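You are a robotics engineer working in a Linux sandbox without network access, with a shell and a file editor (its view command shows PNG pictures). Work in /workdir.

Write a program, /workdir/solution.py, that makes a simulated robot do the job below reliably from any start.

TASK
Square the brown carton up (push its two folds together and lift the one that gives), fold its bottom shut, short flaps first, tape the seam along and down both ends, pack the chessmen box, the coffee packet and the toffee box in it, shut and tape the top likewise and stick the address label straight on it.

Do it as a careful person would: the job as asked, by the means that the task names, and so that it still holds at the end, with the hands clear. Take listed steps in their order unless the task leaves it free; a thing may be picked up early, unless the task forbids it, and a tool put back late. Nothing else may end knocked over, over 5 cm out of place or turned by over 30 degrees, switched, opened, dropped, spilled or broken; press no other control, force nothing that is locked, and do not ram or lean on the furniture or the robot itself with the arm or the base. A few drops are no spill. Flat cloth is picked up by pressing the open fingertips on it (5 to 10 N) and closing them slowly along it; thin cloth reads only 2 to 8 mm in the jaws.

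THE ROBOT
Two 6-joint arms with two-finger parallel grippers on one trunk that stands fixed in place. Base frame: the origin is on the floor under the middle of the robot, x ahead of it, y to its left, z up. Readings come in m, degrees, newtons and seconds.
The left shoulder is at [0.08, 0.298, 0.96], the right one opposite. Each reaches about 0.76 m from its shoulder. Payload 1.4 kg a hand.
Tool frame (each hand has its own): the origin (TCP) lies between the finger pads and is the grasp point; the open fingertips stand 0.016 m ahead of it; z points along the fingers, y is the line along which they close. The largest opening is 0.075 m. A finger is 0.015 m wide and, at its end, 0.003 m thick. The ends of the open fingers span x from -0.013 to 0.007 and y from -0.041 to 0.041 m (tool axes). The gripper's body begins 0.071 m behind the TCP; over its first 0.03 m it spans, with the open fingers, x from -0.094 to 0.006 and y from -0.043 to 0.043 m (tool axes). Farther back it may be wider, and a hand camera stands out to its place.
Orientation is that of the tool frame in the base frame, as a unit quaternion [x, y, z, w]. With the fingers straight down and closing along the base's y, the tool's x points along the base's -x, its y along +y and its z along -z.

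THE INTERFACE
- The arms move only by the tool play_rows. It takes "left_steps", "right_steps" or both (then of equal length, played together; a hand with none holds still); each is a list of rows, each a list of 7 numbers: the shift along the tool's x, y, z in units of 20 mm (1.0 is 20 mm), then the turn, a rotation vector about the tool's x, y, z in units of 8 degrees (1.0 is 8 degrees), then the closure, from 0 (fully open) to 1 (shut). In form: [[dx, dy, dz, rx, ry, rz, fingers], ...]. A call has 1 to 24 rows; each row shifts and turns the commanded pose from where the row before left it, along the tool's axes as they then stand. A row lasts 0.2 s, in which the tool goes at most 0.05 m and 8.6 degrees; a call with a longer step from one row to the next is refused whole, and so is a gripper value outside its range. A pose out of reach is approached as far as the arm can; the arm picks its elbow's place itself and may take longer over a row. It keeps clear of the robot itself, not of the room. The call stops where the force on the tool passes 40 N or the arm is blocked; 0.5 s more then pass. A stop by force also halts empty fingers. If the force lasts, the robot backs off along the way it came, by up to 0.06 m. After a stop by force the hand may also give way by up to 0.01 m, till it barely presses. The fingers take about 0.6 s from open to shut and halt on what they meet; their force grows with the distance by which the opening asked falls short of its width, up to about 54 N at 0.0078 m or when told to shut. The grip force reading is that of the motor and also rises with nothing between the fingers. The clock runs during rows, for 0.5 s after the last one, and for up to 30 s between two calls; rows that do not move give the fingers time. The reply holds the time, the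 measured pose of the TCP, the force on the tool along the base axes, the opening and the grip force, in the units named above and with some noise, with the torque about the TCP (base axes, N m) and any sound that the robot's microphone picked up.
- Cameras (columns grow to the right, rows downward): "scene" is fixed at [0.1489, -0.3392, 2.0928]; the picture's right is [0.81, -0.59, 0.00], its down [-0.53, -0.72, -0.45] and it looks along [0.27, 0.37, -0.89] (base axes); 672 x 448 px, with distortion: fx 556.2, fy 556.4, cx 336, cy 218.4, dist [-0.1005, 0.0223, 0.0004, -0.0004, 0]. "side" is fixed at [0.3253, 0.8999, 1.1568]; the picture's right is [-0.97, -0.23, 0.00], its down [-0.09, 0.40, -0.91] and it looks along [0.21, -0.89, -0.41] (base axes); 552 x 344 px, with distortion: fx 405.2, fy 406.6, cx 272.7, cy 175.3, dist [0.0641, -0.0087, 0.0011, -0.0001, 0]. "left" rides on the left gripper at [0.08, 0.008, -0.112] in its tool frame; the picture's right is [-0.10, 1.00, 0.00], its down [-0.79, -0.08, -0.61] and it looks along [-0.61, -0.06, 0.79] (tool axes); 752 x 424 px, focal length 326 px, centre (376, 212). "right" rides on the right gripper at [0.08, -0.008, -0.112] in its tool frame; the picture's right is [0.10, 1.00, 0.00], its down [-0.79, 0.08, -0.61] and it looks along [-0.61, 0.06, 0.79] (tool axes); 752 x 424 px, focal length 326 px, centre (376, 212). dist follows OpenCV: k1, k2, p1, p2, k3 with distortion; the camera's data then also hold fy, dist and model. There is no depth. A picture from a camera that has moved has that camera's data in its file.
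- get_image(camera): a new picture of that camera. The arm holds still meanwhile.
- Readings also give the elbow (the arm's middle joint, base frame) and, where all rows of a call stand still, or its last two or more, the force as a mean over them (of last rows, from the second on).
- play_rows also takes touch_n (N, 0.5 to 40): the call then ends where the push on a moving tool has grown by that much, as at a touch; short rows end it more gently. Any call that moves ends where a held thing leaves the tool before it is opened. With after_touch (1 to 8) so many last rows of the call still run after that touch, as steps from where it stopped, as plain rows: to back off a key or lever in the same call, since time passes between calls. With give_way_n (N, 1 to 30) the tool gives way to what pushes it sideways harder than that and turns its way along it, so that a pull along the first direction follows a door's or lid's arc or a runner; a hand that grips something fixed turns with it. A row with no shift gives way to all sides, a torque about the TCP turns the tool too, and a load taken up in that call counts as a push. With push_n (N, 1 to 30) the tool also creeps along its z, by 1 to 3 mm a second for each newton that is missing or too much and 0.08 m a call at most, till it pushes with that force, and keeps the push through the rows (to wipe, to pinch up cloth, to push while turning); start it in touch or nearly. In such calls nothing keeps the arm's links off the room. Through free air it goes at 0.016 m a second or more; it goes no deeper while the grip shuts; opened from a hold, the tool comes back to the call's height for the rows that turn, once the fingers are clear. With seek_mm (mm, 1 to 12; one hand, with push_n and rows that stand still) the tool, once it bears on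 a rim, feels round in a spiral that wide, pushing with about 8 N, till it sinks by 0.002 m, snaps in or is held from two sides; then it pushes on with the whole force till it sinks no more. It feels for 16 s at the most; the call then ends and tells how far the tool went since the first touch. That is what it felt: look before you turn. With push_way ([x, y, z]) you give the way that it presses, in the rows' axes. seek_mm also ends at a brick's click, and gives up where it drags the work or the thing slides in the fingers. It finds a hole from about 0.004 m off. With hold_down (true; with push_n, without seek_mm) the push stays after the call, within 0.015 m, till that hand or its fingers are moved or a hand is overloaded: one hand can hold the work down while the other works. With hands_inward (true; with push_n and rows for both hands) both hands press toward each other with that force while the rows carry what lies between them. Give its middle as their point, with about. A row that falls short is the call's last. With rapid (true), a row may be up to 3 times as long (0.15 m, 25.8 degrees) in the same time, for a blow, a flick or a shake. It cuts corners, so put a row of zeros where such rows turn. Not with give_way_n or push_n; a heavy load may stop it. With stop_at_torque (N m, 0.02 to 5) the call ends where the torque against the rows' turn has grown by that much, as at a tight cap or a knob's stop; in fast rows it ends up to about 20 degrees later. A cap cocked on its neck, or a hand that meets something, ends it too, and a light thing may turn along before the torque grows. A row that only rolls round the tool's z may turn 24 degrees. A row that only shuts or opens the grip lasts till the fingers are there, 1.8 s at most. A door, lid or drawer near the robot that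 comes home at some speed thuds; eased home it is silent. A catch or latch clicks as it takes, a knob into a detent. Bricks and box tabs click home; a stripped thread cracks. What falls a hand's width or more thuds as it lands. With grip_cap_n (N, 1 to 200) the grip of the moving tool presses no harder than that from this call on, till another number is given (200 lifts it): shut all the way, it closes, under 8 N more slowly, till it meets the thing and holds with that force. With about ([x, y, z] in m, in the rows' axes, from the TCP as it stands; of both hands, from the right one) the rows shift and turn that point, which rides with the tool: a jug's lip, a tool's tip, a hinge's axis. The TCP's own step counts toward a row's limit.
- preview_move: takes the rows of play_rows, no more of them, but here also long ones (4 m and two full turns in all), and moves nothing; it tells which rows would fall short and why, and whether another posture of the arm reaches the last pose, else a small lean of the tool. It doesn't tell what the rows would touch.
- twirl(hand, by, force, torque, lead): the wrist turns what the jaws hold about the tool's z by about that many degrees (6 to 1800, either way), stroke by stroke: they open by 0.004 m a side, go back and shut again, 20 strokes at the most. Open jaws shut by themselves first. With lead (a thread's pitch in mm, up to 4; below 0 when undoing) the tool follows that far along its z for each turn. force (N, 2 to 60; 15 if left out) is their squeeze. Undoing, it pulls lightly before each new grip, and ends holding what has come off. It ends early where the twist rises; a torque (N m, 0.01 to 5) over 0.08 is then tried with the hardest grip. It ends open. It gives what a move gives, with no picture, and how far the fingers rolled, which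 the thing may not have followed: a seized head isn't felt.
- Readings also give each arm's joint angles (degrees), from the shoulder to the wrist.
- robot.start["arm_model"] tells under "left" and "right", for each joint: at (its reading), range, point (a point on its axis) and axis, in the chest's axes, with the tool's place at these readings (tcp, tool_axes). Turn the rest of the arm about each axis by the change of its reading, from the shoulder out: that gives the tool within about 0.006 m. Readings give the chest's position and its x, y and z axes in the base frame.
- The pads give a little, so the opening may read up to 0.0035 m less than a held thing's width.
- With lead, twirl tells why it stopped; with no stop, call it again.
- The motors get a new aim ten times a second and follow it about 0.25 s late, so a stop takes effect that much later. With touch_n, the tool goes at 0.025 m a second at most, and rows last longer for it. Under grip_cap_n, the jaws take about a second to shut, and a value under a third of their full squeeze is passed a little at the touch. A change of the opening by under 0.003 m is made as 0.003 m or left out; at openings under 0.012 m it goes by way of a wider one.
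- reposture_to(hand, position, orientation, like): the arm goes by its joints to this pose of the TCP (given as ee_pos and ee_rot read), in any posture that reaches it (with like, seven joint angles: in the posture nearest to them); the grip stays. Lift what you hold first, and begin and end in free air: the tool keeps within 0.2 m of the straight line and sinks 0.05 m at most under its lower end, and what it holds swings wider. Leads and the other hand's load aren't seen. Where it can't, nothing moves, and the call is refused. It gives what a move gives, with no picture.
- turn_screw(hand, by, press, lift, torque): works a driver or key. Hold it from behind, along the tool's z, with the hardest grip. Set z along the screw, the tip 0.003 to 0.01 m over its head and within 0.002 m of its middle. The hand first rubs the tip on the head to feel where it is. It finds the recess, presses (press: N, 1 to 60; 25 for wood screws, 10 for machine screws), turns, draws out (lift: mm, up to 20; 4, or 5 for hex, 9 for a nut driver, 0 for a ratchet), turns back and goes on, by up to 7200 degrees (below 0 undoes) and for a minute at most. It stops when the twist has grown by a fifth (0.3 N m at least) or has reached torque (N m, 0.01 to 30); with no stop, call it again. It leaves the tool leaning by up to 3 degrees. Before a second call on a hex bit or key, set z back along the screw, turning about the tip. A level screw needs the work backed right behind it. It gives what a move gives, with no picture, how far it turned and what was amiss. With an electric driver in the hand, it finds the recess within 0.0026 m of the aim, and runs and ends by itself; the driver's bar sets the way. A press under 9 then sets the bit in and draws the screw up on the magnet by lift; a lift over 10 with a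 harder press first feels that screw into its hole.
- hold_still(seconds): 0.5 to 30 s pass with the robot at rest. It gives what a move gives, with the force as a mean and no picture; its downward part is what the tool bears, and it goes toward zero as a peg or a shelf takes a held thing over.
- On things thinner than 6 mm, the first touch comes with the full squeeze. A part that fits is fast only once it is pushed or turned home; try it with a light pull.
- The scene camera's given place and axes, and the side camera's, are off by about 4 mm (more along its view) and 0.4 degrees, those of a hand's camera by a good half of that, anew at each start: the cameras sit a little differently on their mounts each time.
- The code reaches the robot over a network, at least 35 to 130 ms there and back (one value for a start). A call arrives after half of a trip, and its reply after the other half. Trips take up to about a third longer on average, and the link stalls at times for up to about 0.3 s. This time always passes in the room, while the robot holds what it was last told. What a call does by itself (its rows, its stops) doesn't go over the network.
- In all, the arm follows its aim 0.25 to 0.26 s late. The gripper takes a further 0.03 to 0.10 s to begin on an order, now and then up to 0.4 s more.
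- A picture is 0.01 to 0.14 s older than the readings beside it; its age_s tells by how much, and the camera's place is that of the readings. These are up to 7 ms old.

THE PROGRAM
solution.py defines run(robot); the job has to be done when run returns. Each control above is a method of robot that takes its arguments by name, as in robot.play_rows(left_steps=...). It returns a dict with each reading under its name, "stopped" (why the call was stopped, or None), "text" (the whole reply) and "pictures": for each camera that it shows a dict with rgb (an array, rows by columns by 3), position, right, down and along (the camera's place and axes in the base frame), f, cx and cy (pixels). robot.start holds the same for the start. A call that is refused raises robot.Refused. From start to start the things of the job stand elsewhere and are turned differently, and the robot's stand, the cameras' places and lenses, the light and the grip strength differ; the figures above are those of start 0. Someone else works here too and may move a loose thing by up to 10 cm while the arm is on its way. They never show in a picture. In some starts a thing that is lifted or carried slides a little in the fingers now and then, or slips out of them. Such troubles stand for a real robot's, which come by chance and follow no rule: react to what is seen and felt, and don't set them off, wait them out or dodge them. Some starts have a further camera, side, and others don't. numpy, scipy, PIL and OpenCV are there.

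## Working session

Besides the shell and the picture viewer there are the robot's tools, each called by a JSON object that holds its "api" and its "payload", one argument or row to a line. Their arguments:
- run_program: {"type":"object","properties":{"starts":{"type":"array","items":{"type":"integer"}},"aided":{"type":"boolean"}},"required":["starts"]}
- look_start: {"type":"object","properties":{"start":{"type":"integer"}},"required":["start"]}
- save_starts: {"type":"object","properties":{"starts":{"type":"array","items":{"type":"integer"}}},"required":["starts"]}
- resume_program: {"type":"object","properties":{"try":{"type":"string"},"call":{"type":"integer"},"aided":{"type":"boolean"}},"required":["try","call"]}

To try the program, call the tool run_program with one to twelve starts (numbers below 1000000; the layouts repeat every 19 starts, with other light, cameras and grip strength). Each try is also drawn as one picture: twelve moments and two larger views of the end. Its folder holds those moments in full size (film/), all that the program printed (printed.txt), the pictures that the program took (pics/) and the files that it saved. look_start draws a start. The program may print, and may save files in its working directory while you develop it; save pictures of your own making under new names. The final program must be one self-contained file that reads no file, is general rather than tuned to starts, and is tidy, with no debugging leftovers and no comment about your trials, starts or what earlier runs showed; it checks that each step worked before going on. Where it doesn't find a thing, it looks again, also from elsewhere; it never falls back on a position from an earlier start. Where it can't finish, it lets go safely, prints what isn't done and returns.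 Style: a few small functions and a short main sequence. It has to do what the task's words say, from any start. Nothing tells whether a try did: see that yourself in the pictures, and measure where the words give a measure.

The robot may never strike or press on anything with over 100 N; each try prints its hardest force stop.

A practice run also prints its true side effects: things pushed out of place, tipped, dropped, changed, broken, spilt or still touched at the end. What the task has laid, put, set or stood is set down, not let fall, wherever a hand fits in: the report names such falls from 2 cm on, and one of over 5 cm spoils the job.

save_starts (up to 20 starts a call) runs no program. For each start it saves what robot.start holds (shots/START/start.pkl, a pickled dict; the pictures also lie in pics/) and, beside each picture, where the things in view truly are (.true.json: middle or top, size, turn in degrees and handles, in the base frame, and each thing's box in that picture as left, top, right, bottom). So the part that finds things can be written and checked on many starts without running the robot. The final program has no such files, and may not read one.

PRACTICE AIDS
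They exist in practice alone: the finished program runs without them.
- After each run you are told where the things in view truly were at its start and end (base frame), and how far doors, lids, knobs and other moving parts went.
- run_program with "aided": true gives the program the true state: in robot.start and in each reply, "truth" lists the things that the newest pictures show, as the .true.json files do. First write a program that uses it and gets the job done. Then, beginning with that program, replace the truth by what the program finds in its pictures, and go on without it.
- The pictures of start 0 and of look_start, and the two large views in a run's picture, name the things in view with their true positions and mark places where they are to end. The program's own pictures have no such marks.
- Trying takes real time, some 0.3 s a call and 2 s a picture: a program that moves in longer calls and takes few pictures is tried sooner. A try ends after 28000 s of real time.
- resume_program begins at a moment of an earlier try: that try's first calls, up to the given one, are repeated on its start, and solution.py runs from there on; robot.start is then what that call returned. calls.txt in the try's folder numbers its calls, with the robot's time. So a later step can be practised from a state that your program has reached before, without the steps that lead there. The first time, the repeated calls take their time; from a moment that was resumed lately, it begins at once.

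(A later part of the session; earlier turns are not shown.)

View /workdir/v/a.png

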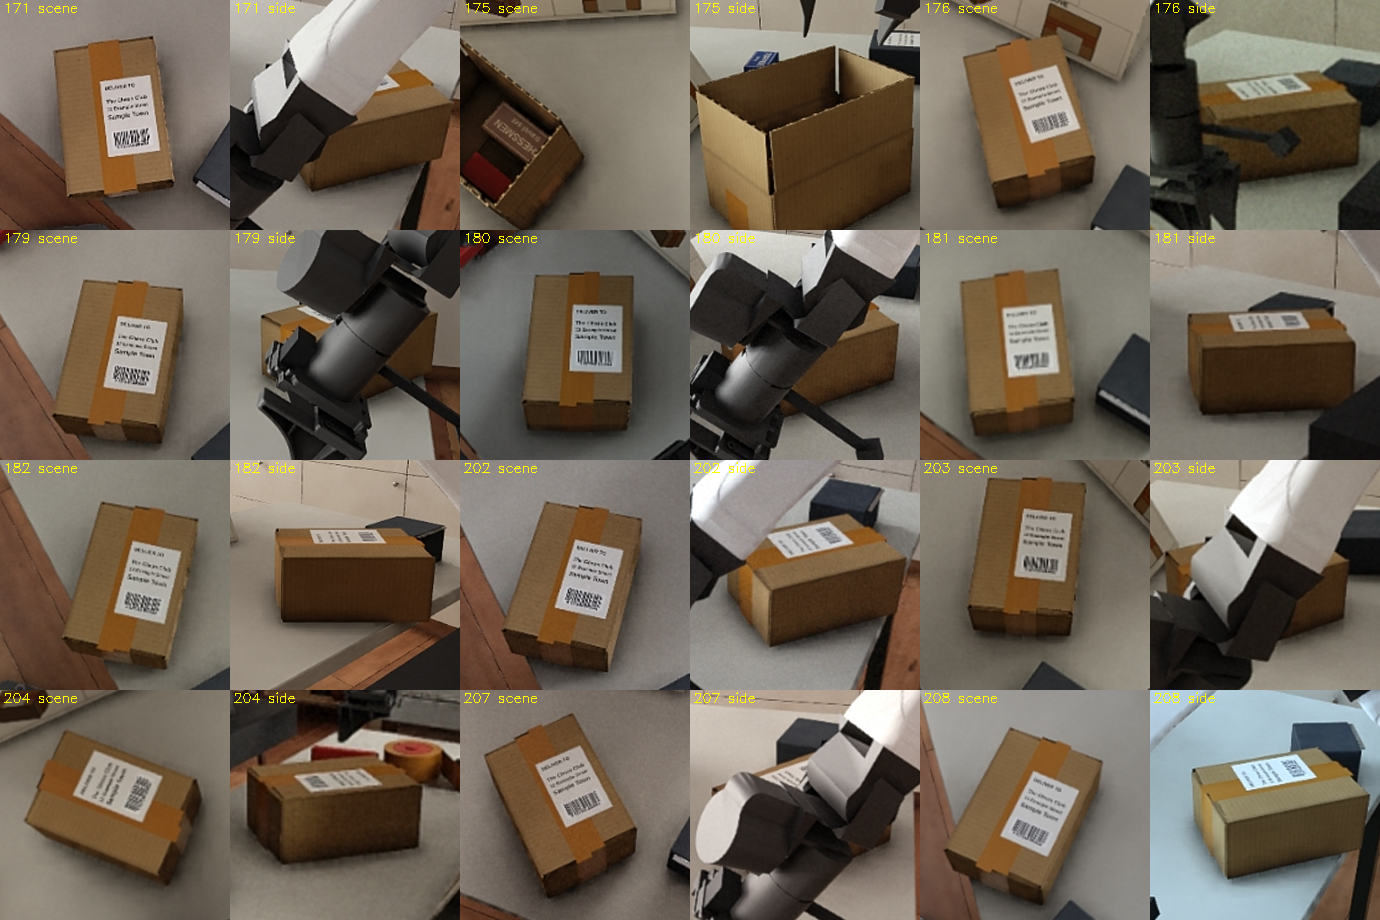

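View /workdir/runs/115_start175/film.png

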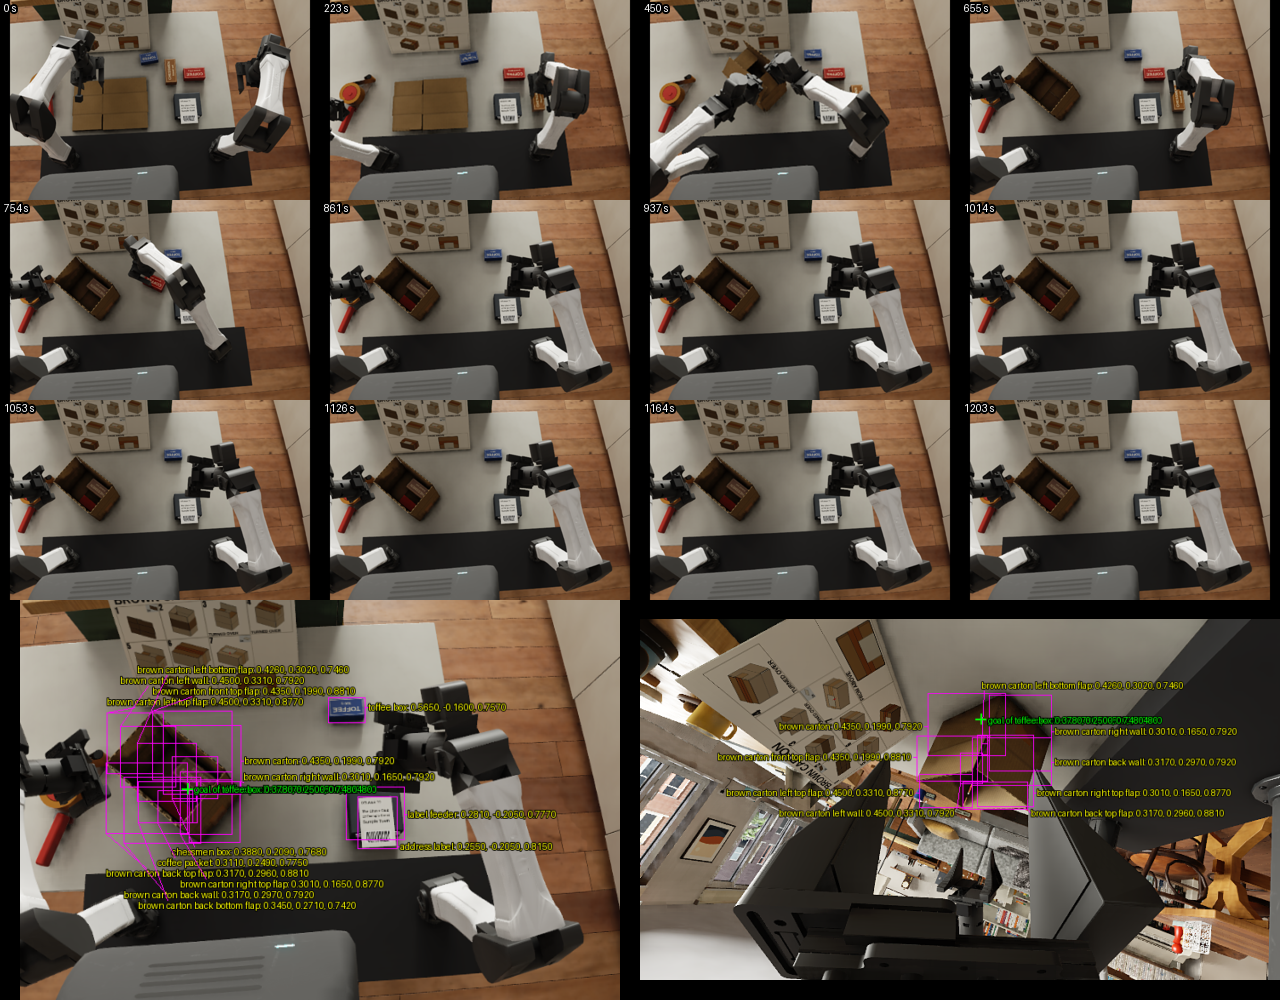

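```bash
cd /workdir; awk '$2>745 && $2<800' runs/115_start175/calls.txt | tr '\n' ';'; echo; ls runs/115_start175/pics | grep png | sort -n | awk -F_ '$1>440 && $1<530' | tr '\n' ' '; cat runs/115_start175/pics/$(ls runs/115_start175/pics | grep left.json | sort -n | sed -n 60p); cat src/27_look.py
```

```text
447 746.9 s play_rows;448 748.0 s play_rows;449 750.2 s play_rows;450 751.4 s play_rows;451 752.8 s play_rows;452 754.0 s play_rows;453 754.0 s get_image;454 754.1 s get_image;455 754.3 s get_image;456 754.4 s get_image;457 757.3 s play_rows;458 762.6 s play_rows;459 762.6 s get_image;460 763.0 s get_image;461 763.1 s get_image;462 763.2 s get_image;463 764.9 s play_rows;464 767.9 s play_rows;465 768.9 s play_rows;466 773.4 s play_rows;467 774.2 s play_rows;468 775.4 s play_rows;469 776.2 s play_rows;470 777.0 s reposture_to;471 778.0 s play_rows;472 779.0 s play_rows;473 779.8 s reposture_to;474 783.8 s play_rows;475 784.9 s play_rows;476 785.0 s get_image;477 785.2 s get_image;478 785.3 s get_image;479 785.4 s get_image;480 786.1 s get_image;481 786.2 s get_image;482 786.3 s get_image;483 786.5 s get_image;484 791.5 s play_rows;485 791.6 s get_image;486 797.2 s play_rows;487 799.8 s play_rows;488 799.9 s get_image;
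445_scene.png 446_right.png 447_left.png 448_side.png 451_scene.png 452_right.png 453_left.png 454_side.png 459_scene.png 460_right.png 461_left.png 462_side.png 470_scene.png 471_right.png 472_left.png 473_side.png 475_scene.png 476_right.png 477_left.png 478_side.png 486_scene.png 487_right.png 488_left.png 489_side.png 492_scene.png 493_right.png 494_left.png 495_side.png 509_scene.png 510_right.png 511_left.png 512_side.png 513_scene.png 514_right.png 515_left.png 516_side.png 518_left.png 521_left.png 524_right.png 527_right.png 529_scene.png {"position": [0.3927, 0.0303, 1.0941], "right": [-0.6849, 0.6815, -0.2579], "down": [0.6687, 0.7284, 0.149], "along": [0.2894, -0.0704, -0.9546], "f": 326.3, "cx": 376.0, "cy": 212.0, "age_s": 0.031}

def viewpoint(target, azimuth, slant, distance, roll=0):
    """The tool's pose from which its camera sees the target beyond the fingertips."""
    return back(pose(target, leaning(azimuth, slant) @ turn(Z, roll)), distance) @ inv(pose((0.08, 0, -0.112), aim((-0.36, 0, 0.93), X)))


REST = {"left": viewpoint((0.44, 0.15, 0.8), -60, 52, 0.46, 15), "right": viewpoint((0.44, 0.15, 0.8), 72, 58, 0.6, -20)}


def rest(b, room, *hands):
    for hand in hands:
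        if not np.allclose(b.goal[hand].T, REST[hand], atol=1e-4):
            room.travel(hand, REST[hand], rest=1)
        if b.closure[hand]:
            b.grip(hand, 0, 2)


def look(b):
    return [View(b, camera) for camera in b.mount]


def look_around(b, room, hand, target, count):
    """Pictures of a place by one hand, from postures that differ as much as they can."""
    arm, clearance, rng = b.arm[hand], room.gauge(hand, gap=0.075), np.random.default_rng(1)
    postures, views = [], []
    for azimuth, slant, roll, distance in rng.uniform((-180, 5, -180, 0.3), (180, 50, 180, 0.45), (1500, 4)):
        q, margin = arm.solve(viewpoint(target, azimuth, slant, distance, roll))
        if margin > 10 and abs(q[4] - 90) < 60 and clearance(q) > 0.05:
            postures.append(q)
    visited = [np.mean(postures, axis=0)] if postures else []
    for _ in postures[:count]:
        visited.append(max(postures, key=lambda q: np.linalg.norm((q - visited) / np.std(postures, axis=0).clip(1), axis=1).min()))
        room.travel(hand, arm.chain(visited[-1])[0], keep=0.04, rest=1)
        views.append(View(b, hand))
    return views


def calibrate(b, views, *things):
    """Find the joints' offsets and the arms' and cameras' true seats from pictures of flat things, and with them those things."""
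    cameras = list(b.mount)
    seats = [[0.002, 0.002, 0.003] + [0.25] * 3 if c in HANDS else [0.004, 0.004, 0.008] + [0.4] * 3 for c in cameras]
    spread = np.ravel([[0.6, 0.5, 0.5, 2.5, 2.5, 2.5], [0.01, 0.004, 0.004, 0.35, 0.35, 0.01]] * 2 + seats + [thing.spread()[:6] for thing in things])

    def placed(x):
        return [thing.moved(thing.pose @ nudge(d)) for thing, d in zip(things, x.reshape(-1, 6)[-len(things):])]

    def model(x):
        x = x.reshape(-1, 6)
        b.arm["left"].adjust(*x[:2])
        b.arm["right"].adjust(*x[2:4])
        b.mount = dict(zip(cameras, x[4:]))
        return [at(eye, boxes) for boxes, eye in product([thing.boxes() for thing in placed(x)], [inv(view.eye()) for view in views])]

    x, met = fit(views * len(things), [v.score(thing.colour) for thing in things for v in views], model, spread, (0.05, 0.04, 0.025, 0.015, 0.008, 0.005, 0.003, 0.003))
    for view in views:
        view.place()
    b.goal = {h: Step(b.tool(h)) for h in HANDS}
    print("calibrated", round(met, 2), *np.round(x.reshape(-1, 6)[:4] * ([[1] * 6, [1e3] * 3 + [1] * 3] * 2), 1))  # dbg
    require(met > 0.6, "the pictures don't agree")
    return placed(x)


def find_table(views):
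    places = cells((0, 0.7), (-0.8, 1), TABLE)
    grey = np.ma.masked_invalid(fuse(views, [v.score("grey") for v in views], places))
    near = (grey[4:] - grey[:-4])[:90, 80:290].mean(1).argmax() + 2
    rise = (grey[:, 4:] - grey[:, :-4])[near + 5:].mean(0)
    right, left = places[0, [rise[:95].argmax() + 2, rise[280:].argmin() + 282], 1]
    return Thing(np.eye(4), block((places[near, 0, 0], 1), (right, left), (0.5, TABLE)))


def cloud(views):
    """Points of printed detail that two hand cameras' pictures agree on."""
    marks, points = [], []
    for view in views:
        mask = view.cover([block((0.5, 1), (-0.2, 0.55), (TABLE, 1.02))]) & ~view.hidden
        keys, looks = cv2.SIFT_create(700, contrastThreshold=0.02).detectAndCompute(np.uint8(np.clip(170 * view.rgb.mean(2), 0, 255)), np.uint8(mask))
        if view.camera in HANDS and len(keys) > 1:
            marks.append((view.pose[:3, 3], np.c_[(cv2.KeyPoint_convert(keys) - view.centre) / view.focal, np.ones(len(keys))] @ view.pose[:3, :3].T, looks))
    for (p, rays_p, looks_p), (q, rays_q, looks_q) in combinations(marks, 2):
        for first, second in cv2.BFMatcher().knnMatch(looks_p, looks_q, 2):
            if first.distance < 0.8 * second.distance:
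                u, v = unit(rays_p[first.queryIdx]), unit(rays_q[first.trainIdx])
                s, t = np.linalg.lstsq(np.c_[u, -v], q - p, rcond=None)[0]
                if u @ v < 0.98 and np.linalg.norm(p + s * u - q - t * v) < 0.003:
                    points.append(p + s * u)
    return np.reshape(points, (-1, 3))


def find_leaflet(views):
    points = cloud(views)
    points = points[distances(points, np.array([block((0.5, 1.1), (-0.25, 0.6), (TABLE + 0.05, 1.02))]))[:, 0] < 0]
    require(len(points) > 10, "the leaflet isn't found")
    planes = [(np.abs((points - p) @ turn(Z, yaw) @ turn(Y, 28) @ X) < 0.005, yaw) for p in points[::1 + len(points) // 100] for yaw in range(-25, 26)]
    on, yaw = max(planes, key=lambda plane: plane[0].sum())
    x, y, z = (points[on] @ turn(Z, yaw)).T
    right, left = np.sort(y)[[1, -2]]
    foot = turn(Z, yaw) @ (np.median(x - (z - TABLE) * np.tan(np.radians(28))), (right + left) / 2, TABLE)
    half = max(0.215, 0.39 - (left - right) / 2)
    return Thing(pose(foot, turn(Z, yaw)), block((0, 0.03), (-half, half), (0, 0.3)) @ turn(Y, -28))


def refine(views, scores, thing, spread):
    """The share of a thing's outline that is met once it is fitted to the pictures, and the fitted thing."""
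    def model(x):
        boxes = thing.varied(x).boxes()[:thing.coloured]
        return [view.local(boxes) for view in views]

    x, met = fit(views, scores, model, spread, (0.02, 0.012, 0.006, 0.004))
    return met, thing.varied(x)


def locate(room, name, views, guesses, roam=0.14):
    """Bring a thing's pose up to date if these pictures show it within so far of one of the guesses, the likeliest first.

    Where its last place is hidden, only a very good match counts as a move."""
    def rated(guess, rank):
        met, thing = refine(views, scores, guess, guess.spread())
        free = distances(np.array([[*thing.pose[:2, 3], TABLE + 0.004]]), solids).min() > 0
        return free * met - 0.03 * min(rank, 2) - doubt * (min(effort(thing.pose, g.pose) for g in guesses) > 0.1), thing

    others = [thing for other, thing in room.things.items() if other not in (name, "table", "leaflet", *room.lost) and (name, other) != ("label", "feeder")]
    middle, colour = guesses[0].pose[:3, 3], guesses[0].colour
    scores = [v.score(colour, [box for t in others if v.local(t.pose[:3, 3])[2] < v.local(middle)[2] or {t.colour, colour} == {"brown", "wood"} for box in t.boxes()]) for v in views]
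    doubt = 0.1 if name in room.lost or name not in room.things or np.isfinite(fuse(views, scores, guesses[0].boxes().mean(1))).any() else 0.35
    low, high = room.things["table"].parts[0, [0, 7], :2] + np.c_[[1, -1]] * (-0.03 if name == "gun" else 0.04)
    area = np.c_[np.maximum(middle[:2] - roam, low), np.minimum(middle[:2] + roam, high)]
    taken = solids = np.concatenate([thing.solid() for thing in (*others, room.things["leaflet"])])
    yaws = range(-90, 90, 9) if name in GOODS else range(-180, 180, 8) if name in room.lost - {"label"} else range(-54, 55, 6)
    found = [rated(guess, rank) for rank, guess in enumerate(guesses)]
    for rank, guess in [*enumerate(guesses)] * 2:
        if max(met for met, _ in found) < 0.7:
            guess = search(views, scores, guess, area, yaws, taken)
            found.append(rated(guess, rank))
            taken = np.r_[taken, [guess.pose[:3, 3] + (CUBE - 0.5) * (0.03, 0.03, 0.3)]] if rank == len(guesses) - 1 else taken
    met, thing = max(found, key=lambda f: f[0])
    report(room, name, thing, met, len(found))  # dbg
    if met > 0.48:
        room.things[name] = room.seen[name] = thing
        room.lost.discard(name)
        if name == "label":
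            room.things["feeder"] = Thing(thing.pose, FEEDER)
    return met > 0.48


def find(b, room, name, *guesses):
    """Look for a thing where it was or may be now; failing that, look for it everywhere, also from elsewhere with the free hands."""
    guesses, views = list(guesses) or [room.things[name]], look(b)
    if not locate(room, name, views, guesses):
        room.lost.add(name)
        if not locate(room, name, views, guesses, roam=1):
            for hand in HANDS:
                if b.closure[hand] < 1 and not b.goal[hand].wrench.any():
                    views += look_around(b, room, hand, guesses[0].pose[:3, 3], 2)
                    rest(b, room, hand)
            require(locate(room, name, views + look(b), guesses, roam=1), f"the {name} isn't found")
    return room.things[name]


def postures(room):
    """How the carton may be by now: as intended, as last seen, or with its walls or long flaps sprung back."""
    c, seen = room.things["carton"], room.seen["carton"]
    sprung = [Carton(c.pose, c.angle, c.under, c.over * (0.55, 1, 0.55, 1))] * bool(c.over[2] > 70 and not room.sealed)
    return [c] + [seen] * (seen is not c) + sprung + [c.varied(change * np.eye(11)[6]) for change in (-25, -50, -70) if seen.angle < 78 and c.angle + change > 0]


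def survey(b, room):
    """Calibrate the arms and find everything on the table."""
    room.things = {"unseen": Thing(np.eye(4), [block((0.1, 1), (-0.7, 0.9), (0.5, 0.82)), block((0.57, 1), (-0.2, 0.55), (0.5, 1.02))])}
    rest(b, room, *sorted(HANDS, key=lambda h: -b.tool(h)[2, 3]))
    views = look(b)
    carton = search(views, [v.score("brown") for v in views], MODELS["carton"], ((0.15, 0.75), (-0.4, 0.6)), range(-60, 61, 6))
    for hand, side in zip(HANDS, (0.5, -0.22)):
        for target, count in ((carton.pose[:3, 3], 7), ((0.38, side, TABLE), 2)):
            views += look_around(b, room, hand, target, count) + [View(b, "scene")]
        rest(b, room, hand)
    room.seen["carton"], = calibrate(b, views, carton)
    room.things = dict(room.seen, table=find_table(views), leaflet=find_leaflet(views))
    for name in ("gun", "label", *GOODS):
        guess = MODELS[name].moved(pose(carton.pose[:3, 3] * (1, 1, 0)) @ MODELS[name].pose)
        if not locate(room, name, views, [guess], roam=1):
            find(b, room, name, guess)
    for hand in HANDS:
        views += look_around(b, room, hand, room.things["label"].pose[:3, 3], 3)
        rest(b, room, hand)
    room.things["carton"], room.things["label"] = calibrate(b, views, room.things["carton"], room.things["label"])
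```

```bash
cd /workdir; python3 - <<'EOF'
import cv2,numpy as np
d='/workdir/runs/115_start175/pics/'
ims=[cv2.resize(cv2.imread(d+f),(600,360)) for f in ('486_scene.png','488_left.png','489_side.png','492_scene.png','494_left.png','495_side.png','509_scene.png','511_left.png','518_left.png')]
cv2.imwrite('/workdir/v/a.png',np.vstack([np.hstack(ims[i:i+3]) for i in (0,3,6)]))
EOF
grep -h "left the tool\|slipped" runs/*/printed.txt | wc -l; grep -h -A1 "Trouble.*\(left the tool\|slipped\)" runs/*/printed.txt | grep " at " | awk '{print $2}' | sort | uniq -c
```

```text
46
      1 free_hands/put/travel/swing/play
      1 pack/shift/pick/move/play
      3 pack/shift/put/travel/swing/play
      1 pack/stow/pick/move/play
      1 pack/stow/travel/swing/play
      1 step/make_room/shift/pick/move/play
      1 step/make_room/shift/put/travel/swing/play
      1 step/seal/tape/travel/swing/play
      2 step/tape/put/travel/swing/play
      3 step/tape/travel/swing/play
      1 stopped
```

View /workdir/v/a.png

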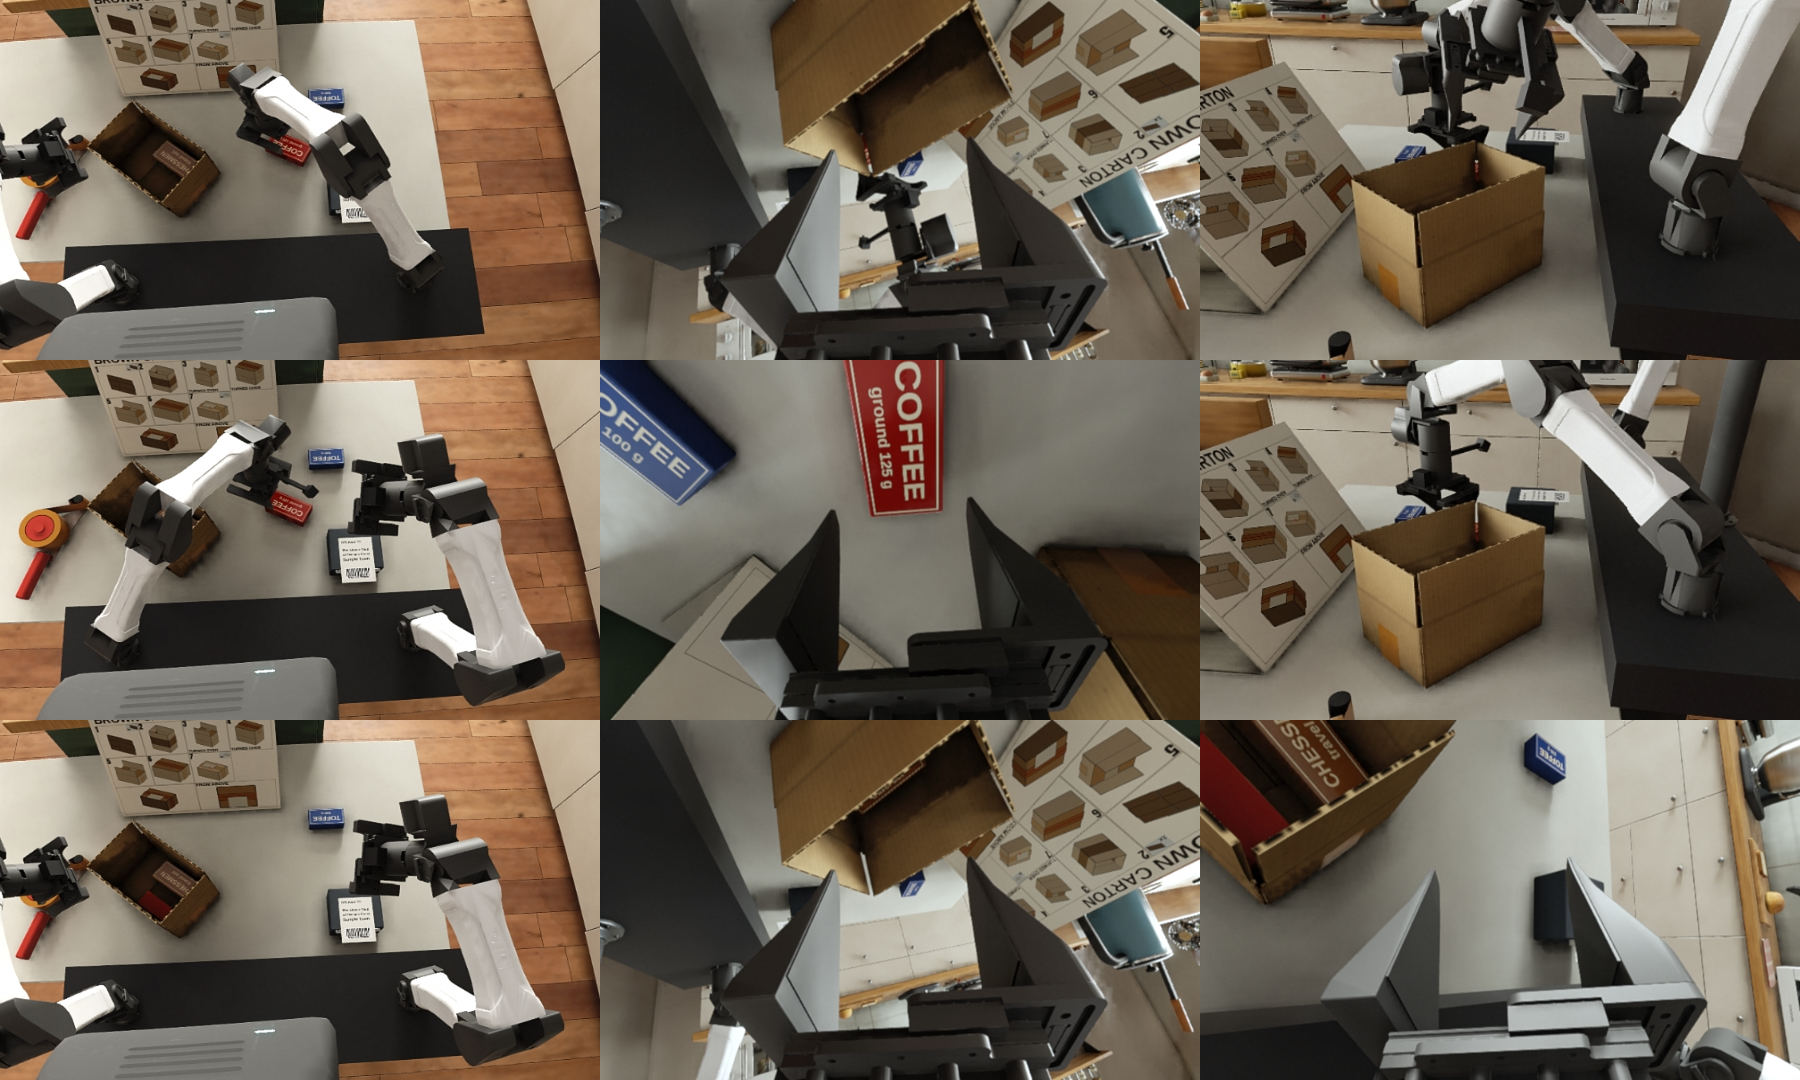

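```bash
cd /workdir; grep -A1 "Trouble.*\(left the tool\|slipped\)" runs/*/printed.txt | grep -v "^--" | sed 's/runs.//; s/.printed.txt//; s/the commanded pose.*//; s/stopped in//' | cut -c1-130 | grep -v "\-Trouble\|\-Not done" | tail -50
```

```text
070_start16:<run_path>.Trouble:  row 2 (right hand): the held thing left the tool; 
070_start16-
081_start72:Trouble:  row 5 (left hand): the held thing left the tool; 
081_start72-   at step/tape/travel/swing/play #250 [0.0, 74.9] 
084_start89:Trouble:  row 6 (left hand): the held thing left the tool; 
084_start89-   at step/tape/travel/swing/play #252 [0.0, 74.6] 
085_start76:Trouble:  row 1 (left hand): the held thing left the tool; 
085_start76-   at free_hands/put/travel/swing/play #418 [25.4, 74.9] snap
085_start86:Trouble:  row 2 (left hand): the held thing left the tool; 
085_start86-   at step/make_room/shift/pick/move/play #113 [17.0, 75.0] 
085_start89:Trouble:  row 5 (left hand): the held thing left the tool; 
085_start89-   at step/tape/travel/swing/play #293 [0.0, 75.0] 
089_start117:Trouble:  row 18 (left hand): the held thing left the tool; 
089_start117-   at step/tape/put/travel/swing/play #244 [0.0, 75.0] snap
089_start118:Trouble:  row 5 (right hand): the held thing left the tool; 
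089_start118-   at pack/shift/put/travel/swing/play #347 [74.9, 37.4] snap
089_start129:Trouble:  row 2 (right hand): the held thing left the tool; 
089_start129-   at pack/shift/pick/move/play #481 [74.9, 45.2] snap
089_start130:Trouble:  row 24 (left hand): the held thing left the tool; 
089_start130-   at step/tape/put/travel/swing/play #246 [0.0, 75.0] snap
091_start138:Trouble:  row 7 (right hand): the held thing left the tool; 
091_start138-   at step/make_room/shift/put/travel/swing/play #106 [50.7, 22.6] 
091_start138:Trouble:  row 8 (left hand): the held thing left the tool; 
091_start138-   at step/seal/tape/travel/swing/play #581 [0.0, 74.9] snapthud
091_start141:Trouble:  row 6 (right hand): the held thing left the tool; 
091_start141-   at pack/shift/put/travel/swing/play #359 [74.9, 23.6] snap
091_start150:Trouble:  row 2 (left hand): the held thing left the tool; 
091_start150-   at pack/stow/pick/move/play #374 [36.5, 75.0] snap
092_start144:    raise Trouble(why or "a thing has slipped from the fingers")
092_start144-<run_path>.Trouble:  row 14 (right hand): the force on the tool passed its limit at 77 N (the readings are from after
107_start144:Trouble:  row 7 (right hand): the held thing left the tool; 
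107_start144-   at pack/shift/put/travel/swing/play #581 [75.0, 26.6] snap
108_start144:Trouble:  row 5 (left hand): the held thing left the tool; 
108_start144-   at pack/stow/travel/swing/play #547 [37.5, 75.0] snap
109_start156:Trouble:  row 5 (right hand): the held thing left the tool; 
109_start156:Trouble:  row 4 (left hand): the held thing left the tool; 
109_start156:Trouble:  row 2 (right hand): the held thing left the tool; 
110_start165:Trouble:  row 4 (left hand): the held thing left the tool; 
110_start167:Trouble:  row 2 (right hand): the held thing left the tool; 
110_start183:Trouble:  row 1 (right hand): the held thing left the tool; 
115_start175:Trouble:  row 16 (left hand): the held thing left the tool; 
115_start204:Trouble:  row 2 (right hand): the held thing left the tool; 
```

```bash
cd /workdir; cat > solution.py <<'EOF'
def run(robot):
    print({k: v for k, v in robot.start.items() if k.startswith("left") or k in ("time", "stopped", "heard")})
    print(robot.start.get("text", "")[:1500])
    for c in ("left", "side", "scene", "right"):
        r = robot.get_image(camera=c)
        print([t for t in r.get("truth", []) if "coffee" in t["name"] or "front top" in t["name"]])
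EOF
```

```text
(no output)
```

{"api": "resume_program", "payload": {
  "try": "115_start175",
  "call": 466,
  "aided": true
}}

```text
start 175: the program ran to its end; ended at 774 s after 4 calls; force stops 0; side effects: gift coffee was dropped, not set down; coffee packet was let fall 21 cm into its place; picture: runs/116_start175/film.png
truly, at the start (base frame, m): brown carton middle [0.325, 0.24, 0.742], turned -90.0 degrees; chessmen box middle [0.47, -0.14, 0.761], turned 0.0 degrees; brown carton inside top [0.28, 0.24, 0.818], turned -90.0 degrees; coffee packet middle [0.452, -0.257, 0.76], turned 89.0 degrees; toffee box middle [0.553, -0.035, 0.757], turned 98.0 degrees; address label middle [0.255, -0.205, 0.815], turned -90.0 degrees; brown carton left wall middle [0.325, 0.275, 0.748], turned to 2.0 degrees (shut 90.0, open 0.0); brown carton back wall middle [0.325, 0.09, 0.751], turned to 178.0 degrees (shut 90.0, open 0.0); brown carton front top flap middle [0.414, 0.24, 0.742], turned to 0.0 degrees (shut 90.0, open 0.0); brown carton left top flap middle [0.41, 0.275, 0.748], turned to 0.0 degrees (shut 90.0, open 0.0); brown carton back top flap middle [0.414, 0.09, 0.751], turned to 0.0 degrees (shut 90.0, open 0.0); brown carton front bottom flap middle [0.236, 0.24, 0.742], turned to 0.0 degrees (shut 90.0, open 0.0); brown carton left bottom flap middle [0.24, 0.275, 0.748], turned to 0.0 degrees (shut 90.0, open 0.0); brown carton back bottom flap middle [0.236, 0.09, 0.751], turned to 0.0 degrees (shut 90.0, open 0.0); brown carton right top flap middle [0.41, 0.055, 0.744], turned to -0.0 degrees (shut 90.0, open 0.0); label feeder middle [0.281, -0.205, 0.777], turned -90.0 degrees
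truly, at the end (base frame, m): brown carton middle [0.435, 0.199, 0.792], turned -132.0 degrees; chessmen box middle [0.388, 0.209, 0.768], turned 49.0 degrees; brown carton inside top [0.378, 0.25, 0.748], turned -132.0 degrees; coffee packet middle [0.311, 0.249, 0.775], turned 49.0 degrees; toffee box middle [0.565, -0.16, 0.757], turned 90.0 degrees; address label middle [0.255, -0.205, 0.815], turned -90.0 degrees; brown carton front top flap middle [0.435, 0.199, 0.881], turned to 0.6 degrees (shut 90.0, open 0.0); brown carton back top flap middle [0.317, 0.296, 0.881], turned to 1.2 degrees (shut 90.0, open 0.0); brown carton right top flap middle [0.301, 0.165, 0.877], turned to 0.0 degrees (shut 90.0, open 0.0); brown carton left top flap middle [0.45, 0.331, 0.877], turned to 1.2 degrees (shut 90.0, open 0.0); brown carton back wall middle [0.317, 0.297, 0.792], turned to 92.6 degrees (shut 90.0, open 0.0); brown carton right wall middle [0.301, 0.165, 0.792], turned to 87.4 degrees (shut 90.0, open 0.0); brown carton left wall middle [0.45, 0.331, 0.792], turned to 87.4 degrees (shut 90.0, open 0.0); brown carton front bottom flap middle [0.407, 0.225, 0.742], turned to 90.2 degrees (shut 90.0, open 0.0); brown carton back bottom flap middle [0.345, 0.271, 0.742], turned to 90.2 degrees (shut 90.0, open 0.0); brown carton right bottom flap middle [0.326, 0.194, 0.746], turned to 89.9 degrees (shut 90.0, open 0.0)
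truly, parts that move: brown carton left wall turns from 90 (shut) to 0 (open) degrees: 2 at the start, 2 to 135 on the way, 87.4 at the end; brown carton back wall turns from 90 (shut) to 0 (open) degrees: 178 at the start, 45 to 178 on the way, 92.6 at the end; brown carton front top flap turns from 90 (shut) to 0 (open) degrees: 0 at the start, -1.7 to 10.8 on the way, 0.6 at the end; brown carton left top flap turns from 90 (shut) to 0 (open) degrees: 0 at the start, 0 to 1.9 on the way, 1.2 at the end; brown carton back top flap turns from 90 (shut) to 0 (open) degrees: 0 at the start, -3.8 to 5.2 on the way, 1.2 at the end; brown carton front bottom flap turns from 90 (shut) to 0 (open) degrees: 0 at the start, -0.5 to 90.3 on the way, 90.2 at the end; brown carton left bottom flap turns from 90 (shut) to 0 (open) degrees: 0 at the start, -0.1 to 148.4 on the way, 89.9 at the end; brown carton back bottom flap turns from 90 (shut) to 0 (open) degrees: 0 at the start, -11.4 to 90.3 on the way, 90.2 at the end
s': [8.3, 11.7, 0.0, 77.2, 84.3, 98.6, 55.9], 'left_elbow': [0.133, 0.2892, 1.218], "left joints allow a turn about the tool's z of": [180.0, -60.0]}
time: 773.4
left_ee_pos: [0.3768, 0.2425, 1.038]
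left_ee_rot: [-0.405, 0.909, 0.032, 0.089]
left_ft_force: [0.9, 0.4, 1.0]
left_torque: [0.01, 0.0, -0.06]
left_opening: 0.0329
left_gripper_force: 0.1
left_joint angles: [8.3, 11.7, 0.0, 77.2, 84.3, 98.6, 55.9]
left_elbow: [0.133, 0.2892, 1.218]
right_ee_pos: [0.3129, -0.2002, 1.0755]
right_ee_rot: [0.67, -0.66, -0.119, -0.319]
right_ft_force: [0.7, -0.1, 0.4]
right_torque: [-0.02, -0.02, -0.04]
right_opening: 0.075
right_gripper_force: 0.1
right_joint angles: [10.5, -17.8, 0.0, 102.0, 70.4, 58.2, -73.0]
right_elbow: [-0.0, -0.311, 1.2111]
left joints allow a turn about the tool's z of: [180.0, -60.0]
chest position: [0.0001, -0.0001, 0.96]
chest axes: [[1.0, 0.0, 0.0], [0.0, 1.0, 0.0], [0.0, 0.0, 1.0]]
stopped in row 16 (left hand): the held thing left the tool; the commanded pose is now the measured one
[{'name': 'coffee packet', 'centre': [0.311, 0.249, 0.775], 'size': [0.105, 0.056, 0.04], 'yaw': 49.0, 'tilt': 90, 'foot_top_z': [0.747, 0.803]}, {'name': 'brown carton front top flap', 'centre': [0.435, 0.199, 0.881], 'handles': [[0.435, 0.2, 0.911]], 'moves': 'turns', 'axis': [-0.67, -0.74, 0.0], 'pivot': [0.435, 0.199, 0.843], 'now': 0.6, 'shut_open': [90.0, 0.0]}]
[{'name': 'coffee packet', 'centre': [0.311, 0.249, 0.775], 'size': [0.105, 0.056, 0.04], 'yaw': 49.0, 'tilt': 90, 'foot_top_z': [0.747, 0.803]}, {'name': 'brown carton front top flap', 'centre': [0.435, 0.199, 0.881], 'handles': [[0.435, 0.2, 0.911]], 'moves': 'turns', 'axis': [-0.67, -0.74, 0.0], 'pivot': [0.435, 0.199, 0.843], 'now': 0.6, 'shut_open': [90.0, 0.0]}]
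[{'name': 'coffee packet', 'centre': [0.311, 0.249, 0.775], 'size': [0.105, 0.056, 0.04], 'yaw': 49.0, 'tilt': 90, 'foot_top_z': [0.747, 0.803]}, {'name': 'brown carton front top flap', 'centre': [0.435, 0.199, 0.881], 'handles': [[0.435, 0.2, 0.911]], 'moves': 'turns', 'axis': [-0.67, -0.74, 0.0], 'pivot': [0.435, 0.199, 0.843], 'now': 0.6, 'shut_open': [90.0, 0.0]}]
[{'name': 'coffee packet', 'centre': [0.311, 0.249, 0.775], 'size': [0.105, 0.056, 0.04], 'yaw': 49.0, 'tilt': 90, 'foot_top_z': [0.747, 0.803]}, {'name': 'brown carton front top flap', 'centre': [0.435, 0.199, 0.881], 'handles': [[0.435, 0.2, 0.911]], 'moves': 'turns', 'axis': [-0.67, -0.74, 0.0], 'pivot': [0.435, 0.199, 0.843], 'now': 0.6, 'shut_open': [90.0, 0.0]}]
```

{"api": "resume_program", "payload": {
  "try": "115_start175",
  "call": 465,
  "aided": true
}}

```text
start 175: the program ran to its end; ended at 769 s after 4 calls; force stops 0; side effects: gift coffee is still touched; picture: runs/117_start175/film.png
truly, at the start (base frame, m): brown carton middle [0.325, 0.24, 0.742], turned -90.0 degrees; chessmen box middle [0.47, -0.14, 0.761], turned 0.0 degrees; brown carton inside top [0.28, 0.24, 0.818], turned -90.0 degrees; coffee packet middle [0.452, -0.257, 0.76], turned 89.0 degrees; toffee box middle [0.553, -0.035, 0.757], turned 98.0 degrees; address label middle [0.255, -0.205, 0.815], turned -90.0 degrees; brown carton left wall middle [0.325, 0.275, 0.748], turned to 2.0 degrees (shut 90.0, open 0.0); brown carton back wall middle [0.325, 0.09, 0.751], turned to 178.0 degrees (shut 90.0, open 0.0); brown carton front top flap middle [0.414, 0.24, 0.742], turned to 0.0 degrees (shut 90.0, open 0.0); brown carton left top flap middle [0.41, 0.275, 0.748], turned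 to 0.0 degrees (shut 90.0, open 0.0); brown carton back top flap middle [0.414, 0.09, 0.751], turned to 0.0 degrees (shut 90.0, open 0.0); brown carton front bottom flap middle [0.236, 0.24, 0.742], turned to 0.0 degrees (shut 90.0, open 0.0); brown carton left bottom flap middle [0.24, 0.275, 0.748], turned to 0.0 degrees (shut 90.0, open 0.0); brown carton back bottom flap middle [0.236, 0.09, 0.751], turned to 0.0 degrees (shut 90.0, open 0.0); brown carton right top flap middle [0.41, 0.055, 0.744], turned to -0.0 degrees (shut 90.0, open 0.0); label feeder middle [0.281, -0.205, 0.777], turned -90.0 degrees
truly, at the end (base frame, m): brown carton middle [0.437, 0.198, 0.792], turned -131.0 degrees; chessmen box middle [0.389, 0.209, 0.768], turned 50.0 degrees; coffee packet middle [0.418, -0.057, 0.785], turned 61.0 degrees; toffee box middle [0.565, -0.16, 0.757], turned 90.0 degrees; address label middle [0.255, -0.205, 0.815], turned -90.0 degrees; label feeder middle [0.281, -0.205, 0.777], turned -90.0 degrees; brown carton right wall middle [0.303, 0.163, 0.792], turned to 87.4 degrees (shut 90.0, open 0.0); brown carton right top flap middle [0.303, 0.163, 0.877], turned to 0.0 degrees (shut 90.0, open 0.0); brown carton front top flap middle [0.436, 0.199, 0.881], turned to 1.3 degrees (shut 90.0, open 0.0); brown carton back bottom flap middle [0.346, 0.27, 0.742], turned to 90.2 degrees (shut 90.0, open 0.0); leaflet middle [0.709, 0.165, 0.873], turned -90.0 degrees; brown carton left bottom flap middle [0.427, 0.301, 0.746], turned to 89.9 degrees (shut 90.0, open 0.0); brown carton back wall middle [0.318, 0.295, 0.792], turned to 92.6 degrees (shut 90.0, open 0.0); brown carton back top flap middle [0.318, 0.294, 0.881], turned to 1.2 degrees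 (shut 90.0, open 0.0); brown carton left wall middle [0.451, 0.33, 0.792], turned to 87.4 degrees (shut 90.0, open 0.0); brown carton left top flap middle [0.451, 0.33, 0.877], turned to 1.2 degrees (shut 90.0, open 0.0)
truly, parts that move: brown carton left wall turns from 90 (shut) to 0 (open) degrees: 2 at the start, 2 to 135 on the way, 87.4 at the end; brown carton back wall turns from 90 (shut) to 0 (open) degrees: 178 at the start, 45 to 178 on the way, 92.6 at the end; brown carton front top flap turns from 90 (shut) to 0 (open) degrees: 0 at the start, -1.7 to 10.8 on the way, 1.3 at the end; brown carton left top flap turns from 90 (shut) to 0 (open) degrees: 0 at the start, 0 to 1.9 on the way, 1.2 at the end; brown carton back top flap turns from 90 (shut) to 0 (open) degrees: 0 at the start, -3.8 to 5.2 on the way, 1.2 at the end; brown carton front bottom flap turns from 90 (shut) to 0 (open) degrees: 0 at the start, -0.5 to 90.3 on the way, 90.2 at the end; brown carton left bottom flap turns from 90 (shut) to 0 (open) degrees: 0 at the start, -0.1 to 148.4 on the way, 89.9 at the end; brown carton back bottom flap turns from 90 (shut) to 0 (open) degrees: 0 at the start, -11.4 to 90.3 on the way, 90.2 at the end
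 [0.03, -0.03, -0.02], 'left_opening': 0.0555, 'left_gripper_force': 9.6, 'left_joint angles': [37.5, 57.6, 0.0, 59.2, 61.8, 89.2, 95.8], 'left_elbow': [0.253, 0.1522, 1.101], "left joints allow a turn about the tool's z of": [60.0, -20.0]}
time: 768.9
left_ee_pos: [0.428, -0.0401, 0.8049]
left_ee_rot: [-0.487, 0.873, -0.014, -0.001]
left_ft_force: [-2.6, 2.4, -1.9]
left_torque: [0.03, -0.03, -0.02]
left_opening: 0.0555
left_gripper_force: 9.6
left_joint angles: [37.5, 57.6, 0.0, 59.2, 61.8, 89.2, 95.8]
left_elbow: [0.253, 0.1522, 1.101]
right_ee_pos: [0.313, -0.2002, 1.0756]
right_ee_rot: [0.67, -0.66, -0.119, -0.319]
right_ft_force: [1.0, 0.0, 0.6]
right_torque: [-0.02, -0.02, -0.04]
right_opening: 0.075
right_gripper_force: 0.1
right_joint angles: [10.5, -17.8, 0.0, 102.0, 70.4, 58.2, -73.0]
right_elbow: [-0.0, -0.311, 1.2111]
left joints allow a turn about the tool's z of: [60.0, -20.0]
chest position: [0.0001, -0.0001, 0.96]
chest axes: [[1.0, 0.0, 0.0], [0.0, 1.0, 0.0], [0.0, 0.0, 1.0]]
[{'name': 'coffee packet', 'centre': [0.418, -0.057, 0.785], 'size': [0.105, 0.056, 0.04], 'yaw': 61.0, 'tilt': 1, 'foot_top_z': [0.765, 0.806]}, {'name': 'brown carton front top flap', 'centre': [0.436, 0.199, 0.881], 'handles': [[0.436, 0.199, 0.911]], 'moves': 'turns', 'axis': [-0.66, -0.75, 0.0], 'pivot': [0.437, 0.198, 0.843], 'now': 1.3, 'shut_open': [90.0, 0.0]}]
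[{'name': 'coffee packet', 'centre': [0.418, -0.057, 0.785], 'size': [0.105, 0.056, 0.04], 'yaw': 61.0, 'tilt': 1, 'foot_top_z': [0.765, 0.806]}, {'name': 'brown carton front top flap', 'centre': [0.436, 0.199, 0.881], 'handles': [[0.436, 0.199, 0.911]], 'moves': 'turns', 'axis': [-0.66, -0.75, 0.0], 'pivot': [0.437, 0.198, 0.843], 'now': 1.3, 'shut_open': [90.0, 0.0]}]
[{'name': 'coffee packet', 'centre': [0.418, -0.057, 0.785], 'size': [0.105, 0.056, 0.04], 'yaw': 61.0, 'tilt': 1, 'foot_top_z': [0.765, 0.806]}, {'name': 'brown carton front top flap', 'centre': [0.436, 0.199, 0.881], 'handles': [[0.436, 0.199, 0.911]], 'moves': 'turns', 'axis': [-0.66, -0.75, 0.0], 'pivot': [0.437, 0.198, 0.843], 'now': 1.3, 'shut_open': [90.0, 0.0]}]
[{'name': 'coffee packet', 'centre': [0.418, -0.057, 0.785], 'size': [0.105, 0.056, 0.04], 'yaw': 61.0, 'tilt': 1, 'foot_top_z': [0.765, 0.806]}, {'name': 'brown carton front top flap', 'centre': [0.436, 0.199, 0.881], 'handles': [[0.436, 0.199, 0.911]], 'moves': 'turns', 'axis': [-0.66, -0.75, 0.0], 'pivot': [0.437, 0.198, 0.843], 'now': 1.3, 'shut_open': [90.0, 0.0]}]
```

```bash
cd /workdir; cp old/final_115.py solution.py; grep -n -A3 "^def upright" old/src_109/55_goods.py; cat > exp/gf.py <<'EOF'
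import glob,pickle,os,numpy as np
for d in sorted(glob.glob('/workdir/runs/08[59]*')+glob.glob('/workdir/runs/09*')+glob.glob('/workdir/runs/1[01]*')):
    try: L=pickle.load(open(d+'/log.pkl','rb'))
    except Exception: continue
    out=[]
    for a,r in zip(L,L[1:]):
        if a.get('args',{}).get('grip_cap_n')==16 and 'left_opening' in r and 'left_opening' in a:
            for h in('left','right'):
                if 0.04<r[h+'_opening']<0.062: out.append(f"{h[0]}{a[h+'_gripper_force']:.0f}/{r[h+'_gripper_force']:.0f}")
    if out: print(os.path.basename(d),*out)
EOF
python3 exp/gf.py | tail -32
```

```text
085_start93 l14/14
089_start115 l0/0 r17/17 l10/10 r18/18 l18/18 r9/10 l16/16 l15/14 l14/15
089_start116 l14/11 r17/18 l18/18 r15/15 l15/15 l15/14
089_start117 l0/0 r13/13
089_start118 l0/0 r17/17 l0/0 r15/14 r17/17 r18/17 l15/15 r15/15 l10/10 r13/13 l10/10
089_start119 l0/0 r13/13 r15/16 l15/15 r13/13 l14/14 r13/14 l13/13
089_start120 r11/15 r13/15 l16/16 r15/15 l16/16 l14/14 l14/14
089_start121 r16/16 r17/18 l17/18 r16/16 l16/16 r15/15 l15/16
089_start128 l0/0 r16/17 l14/14 r17/18 l17/17 r15/15 l10/15 l15/15 l15/15 l15/15 l14/14 l15/15 l14/14
089_start129 l0/0 r17/17 r17/17 l14/14 r11/0 r12/11 l10/10 l14/14 l15/14
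089_start130 l0/0 r13/13 r14/14 l16/16 r14/14 l13/14 r14/13 l13/13
089_start131 l13/13 l16/16 l16/16 r14/14 l14/14 l14/14 l13/14 l13/14 l14/14
089_start132 l18/18 l18/18 r16/16 l16/16 r15/15 l14/14
091_start133 l15/12 l15/15 r12/13 l14/15 l13/14 l13/13
091_start137 l0/0 r18/18
091_start138 l0/0 r14/12 r16/16 l15/16 r15/14 l14/14 r13/13 l14/14
091_start140 l0/0 r16/15 r15/15 l18/18 r12/12 l10/10 r15/16 l11/11
091_start141 r11/11 r13/17 l17/17 r16/15 l15/15 l15/16 l15/15
091_start142 l0/0 r17/16 r14/14 r16/16 l17/17 r15/15 l15/15 r14/14 l14/15
091_start143 l14/14 l14/15 l14/14 r15/15 l14/14 l14/13 l13/14
091_start145 l0/0 r9/9 r15/15 l17/16 r11/14 l15/15 r10/10 l14/14
091_start146 l0/0 r14/14 r16/16 l16/15 r14/14 l14/13 r13/13 l13/12
091_start147 l0/0 r18/18 l0/0 r15/15 r18/18 l14/13 r16/15 l10/9 r15/16 l15/15
091_start150 l14/14 l15/12 l16/16 r15/14 l14/14 l14/14 l14/14
103_start144 l17/16 l15/15 l14/15 l17/16 l16/16 l16/16
107_start144 r15/15 l17/17 r13/13 r14/15 l15/15 l15/15 l15/14
108_start144 l14/14 l17/17 r12/14 l16/16 l15/15 l14/15 l15/14
111_start170 l17/17 l18/18 r15/16 l17/17 r14/14 l13/14
111_start185 r13/14 r15/15 r17/17 l17/17 r15/16 l15/15 r14/14 l15/15
111_start189 l17/17 r19/18 l18/19 r10/11 l10/10 r10/10 l12/11
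112_start170 r14/11 l10/10 r16/16 l10/10
114_start170 r12/15 l10/11
```

```bash
cd /workdir; diff old/src_109/55_goods.py src/55_goods.py | head -40; cat > solution.py <<'EOF'
def run(robot):
    for cap in (16, 22, 28, 34):
        r = robot.play_rows(left_steps=[[0, 0, 0, 0, 0, 0, 1]] * 6, grip_cap_n=cap)
        print(cap, r["left_opening"], r["left_gripper_force"], r.get("heard"))
    r = robot.play_rows(left_steps=[[0, 0, 0.25, 0, 0, 0, 1]] * 5)
    r = robot.play_rows(left_steps=[[0, 0, 0, 0, 0, 0, 0]] * 4 + [[0, 0, -1, 0, 0, 0, 0]] * 4)
    r = robot.get_image(camera="left")
    print([t for t in r.get("truth", []) if "coffee" in t["name"]])
EOF
```

```text
21c21
<     grips = [g for g in grips if room.body.arm[g[0]].solve(good.pose @ g[1])[1] > 3]
---
>     grips = [g for g in grips if reaches(room, *g[:2], good.pose)]
24a25,29
> def upright(good, azimuth=0):
>     """The grip for packing; it is off the middle, so that the good ends clear of the far short flap's sweep."""
>     return brick_grip(good, azimuth, -1, good.size[0] / 4)
> 
> 
26,27c31,33
<     """Which way round the left hand can take a good with upright fingers, or None."""
<     return room.choose([({"left": from_above(brick_grip(good, a, -1, 0.02), good.pose)}, 0, a) for a in (0, 180)], (name, "resting"), 0.075, least=0.3)
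---
>     """The upright grip in which the left hand can take a good, or None."""
>     grips = [grip for grip in (upright(good), upright(good, 180)) if reaches(room, "left", grip, good.pose)]
>     return room.choose([({"left": from_above(grip, good.pose)}, 0, grip) for grip in grips], (name, "resting"), 0.075, least=0.3)
38c44
<     chosen = room.choose(options, (name, "resting"), 0.075)
---
>     chosen = room.choose(options, (name, "resting"), 0.075, lambda option: reaches(room, *option))
82c88
<     return carton.pose @ pose((-0.014, across, floor + good.size[2] / 2 + 0.0005 * abs(tilt) - RIM[1]), R) @ brick_grip(good, 0, -1, 0.02)
---
>     return carton.pose @ pose((-0.024, across, floor + good.size[2] / 2 + 0.0005 * abs(tilt) - RIM[1]), R) @ upright(good)
89c95
<     pick(b, room, "left", name, brick_grip(good, packing_grip(room, name, good), -1, 0.02))
---
>     pick(b, room, "left", name, packing_grip(room, name, good))
```

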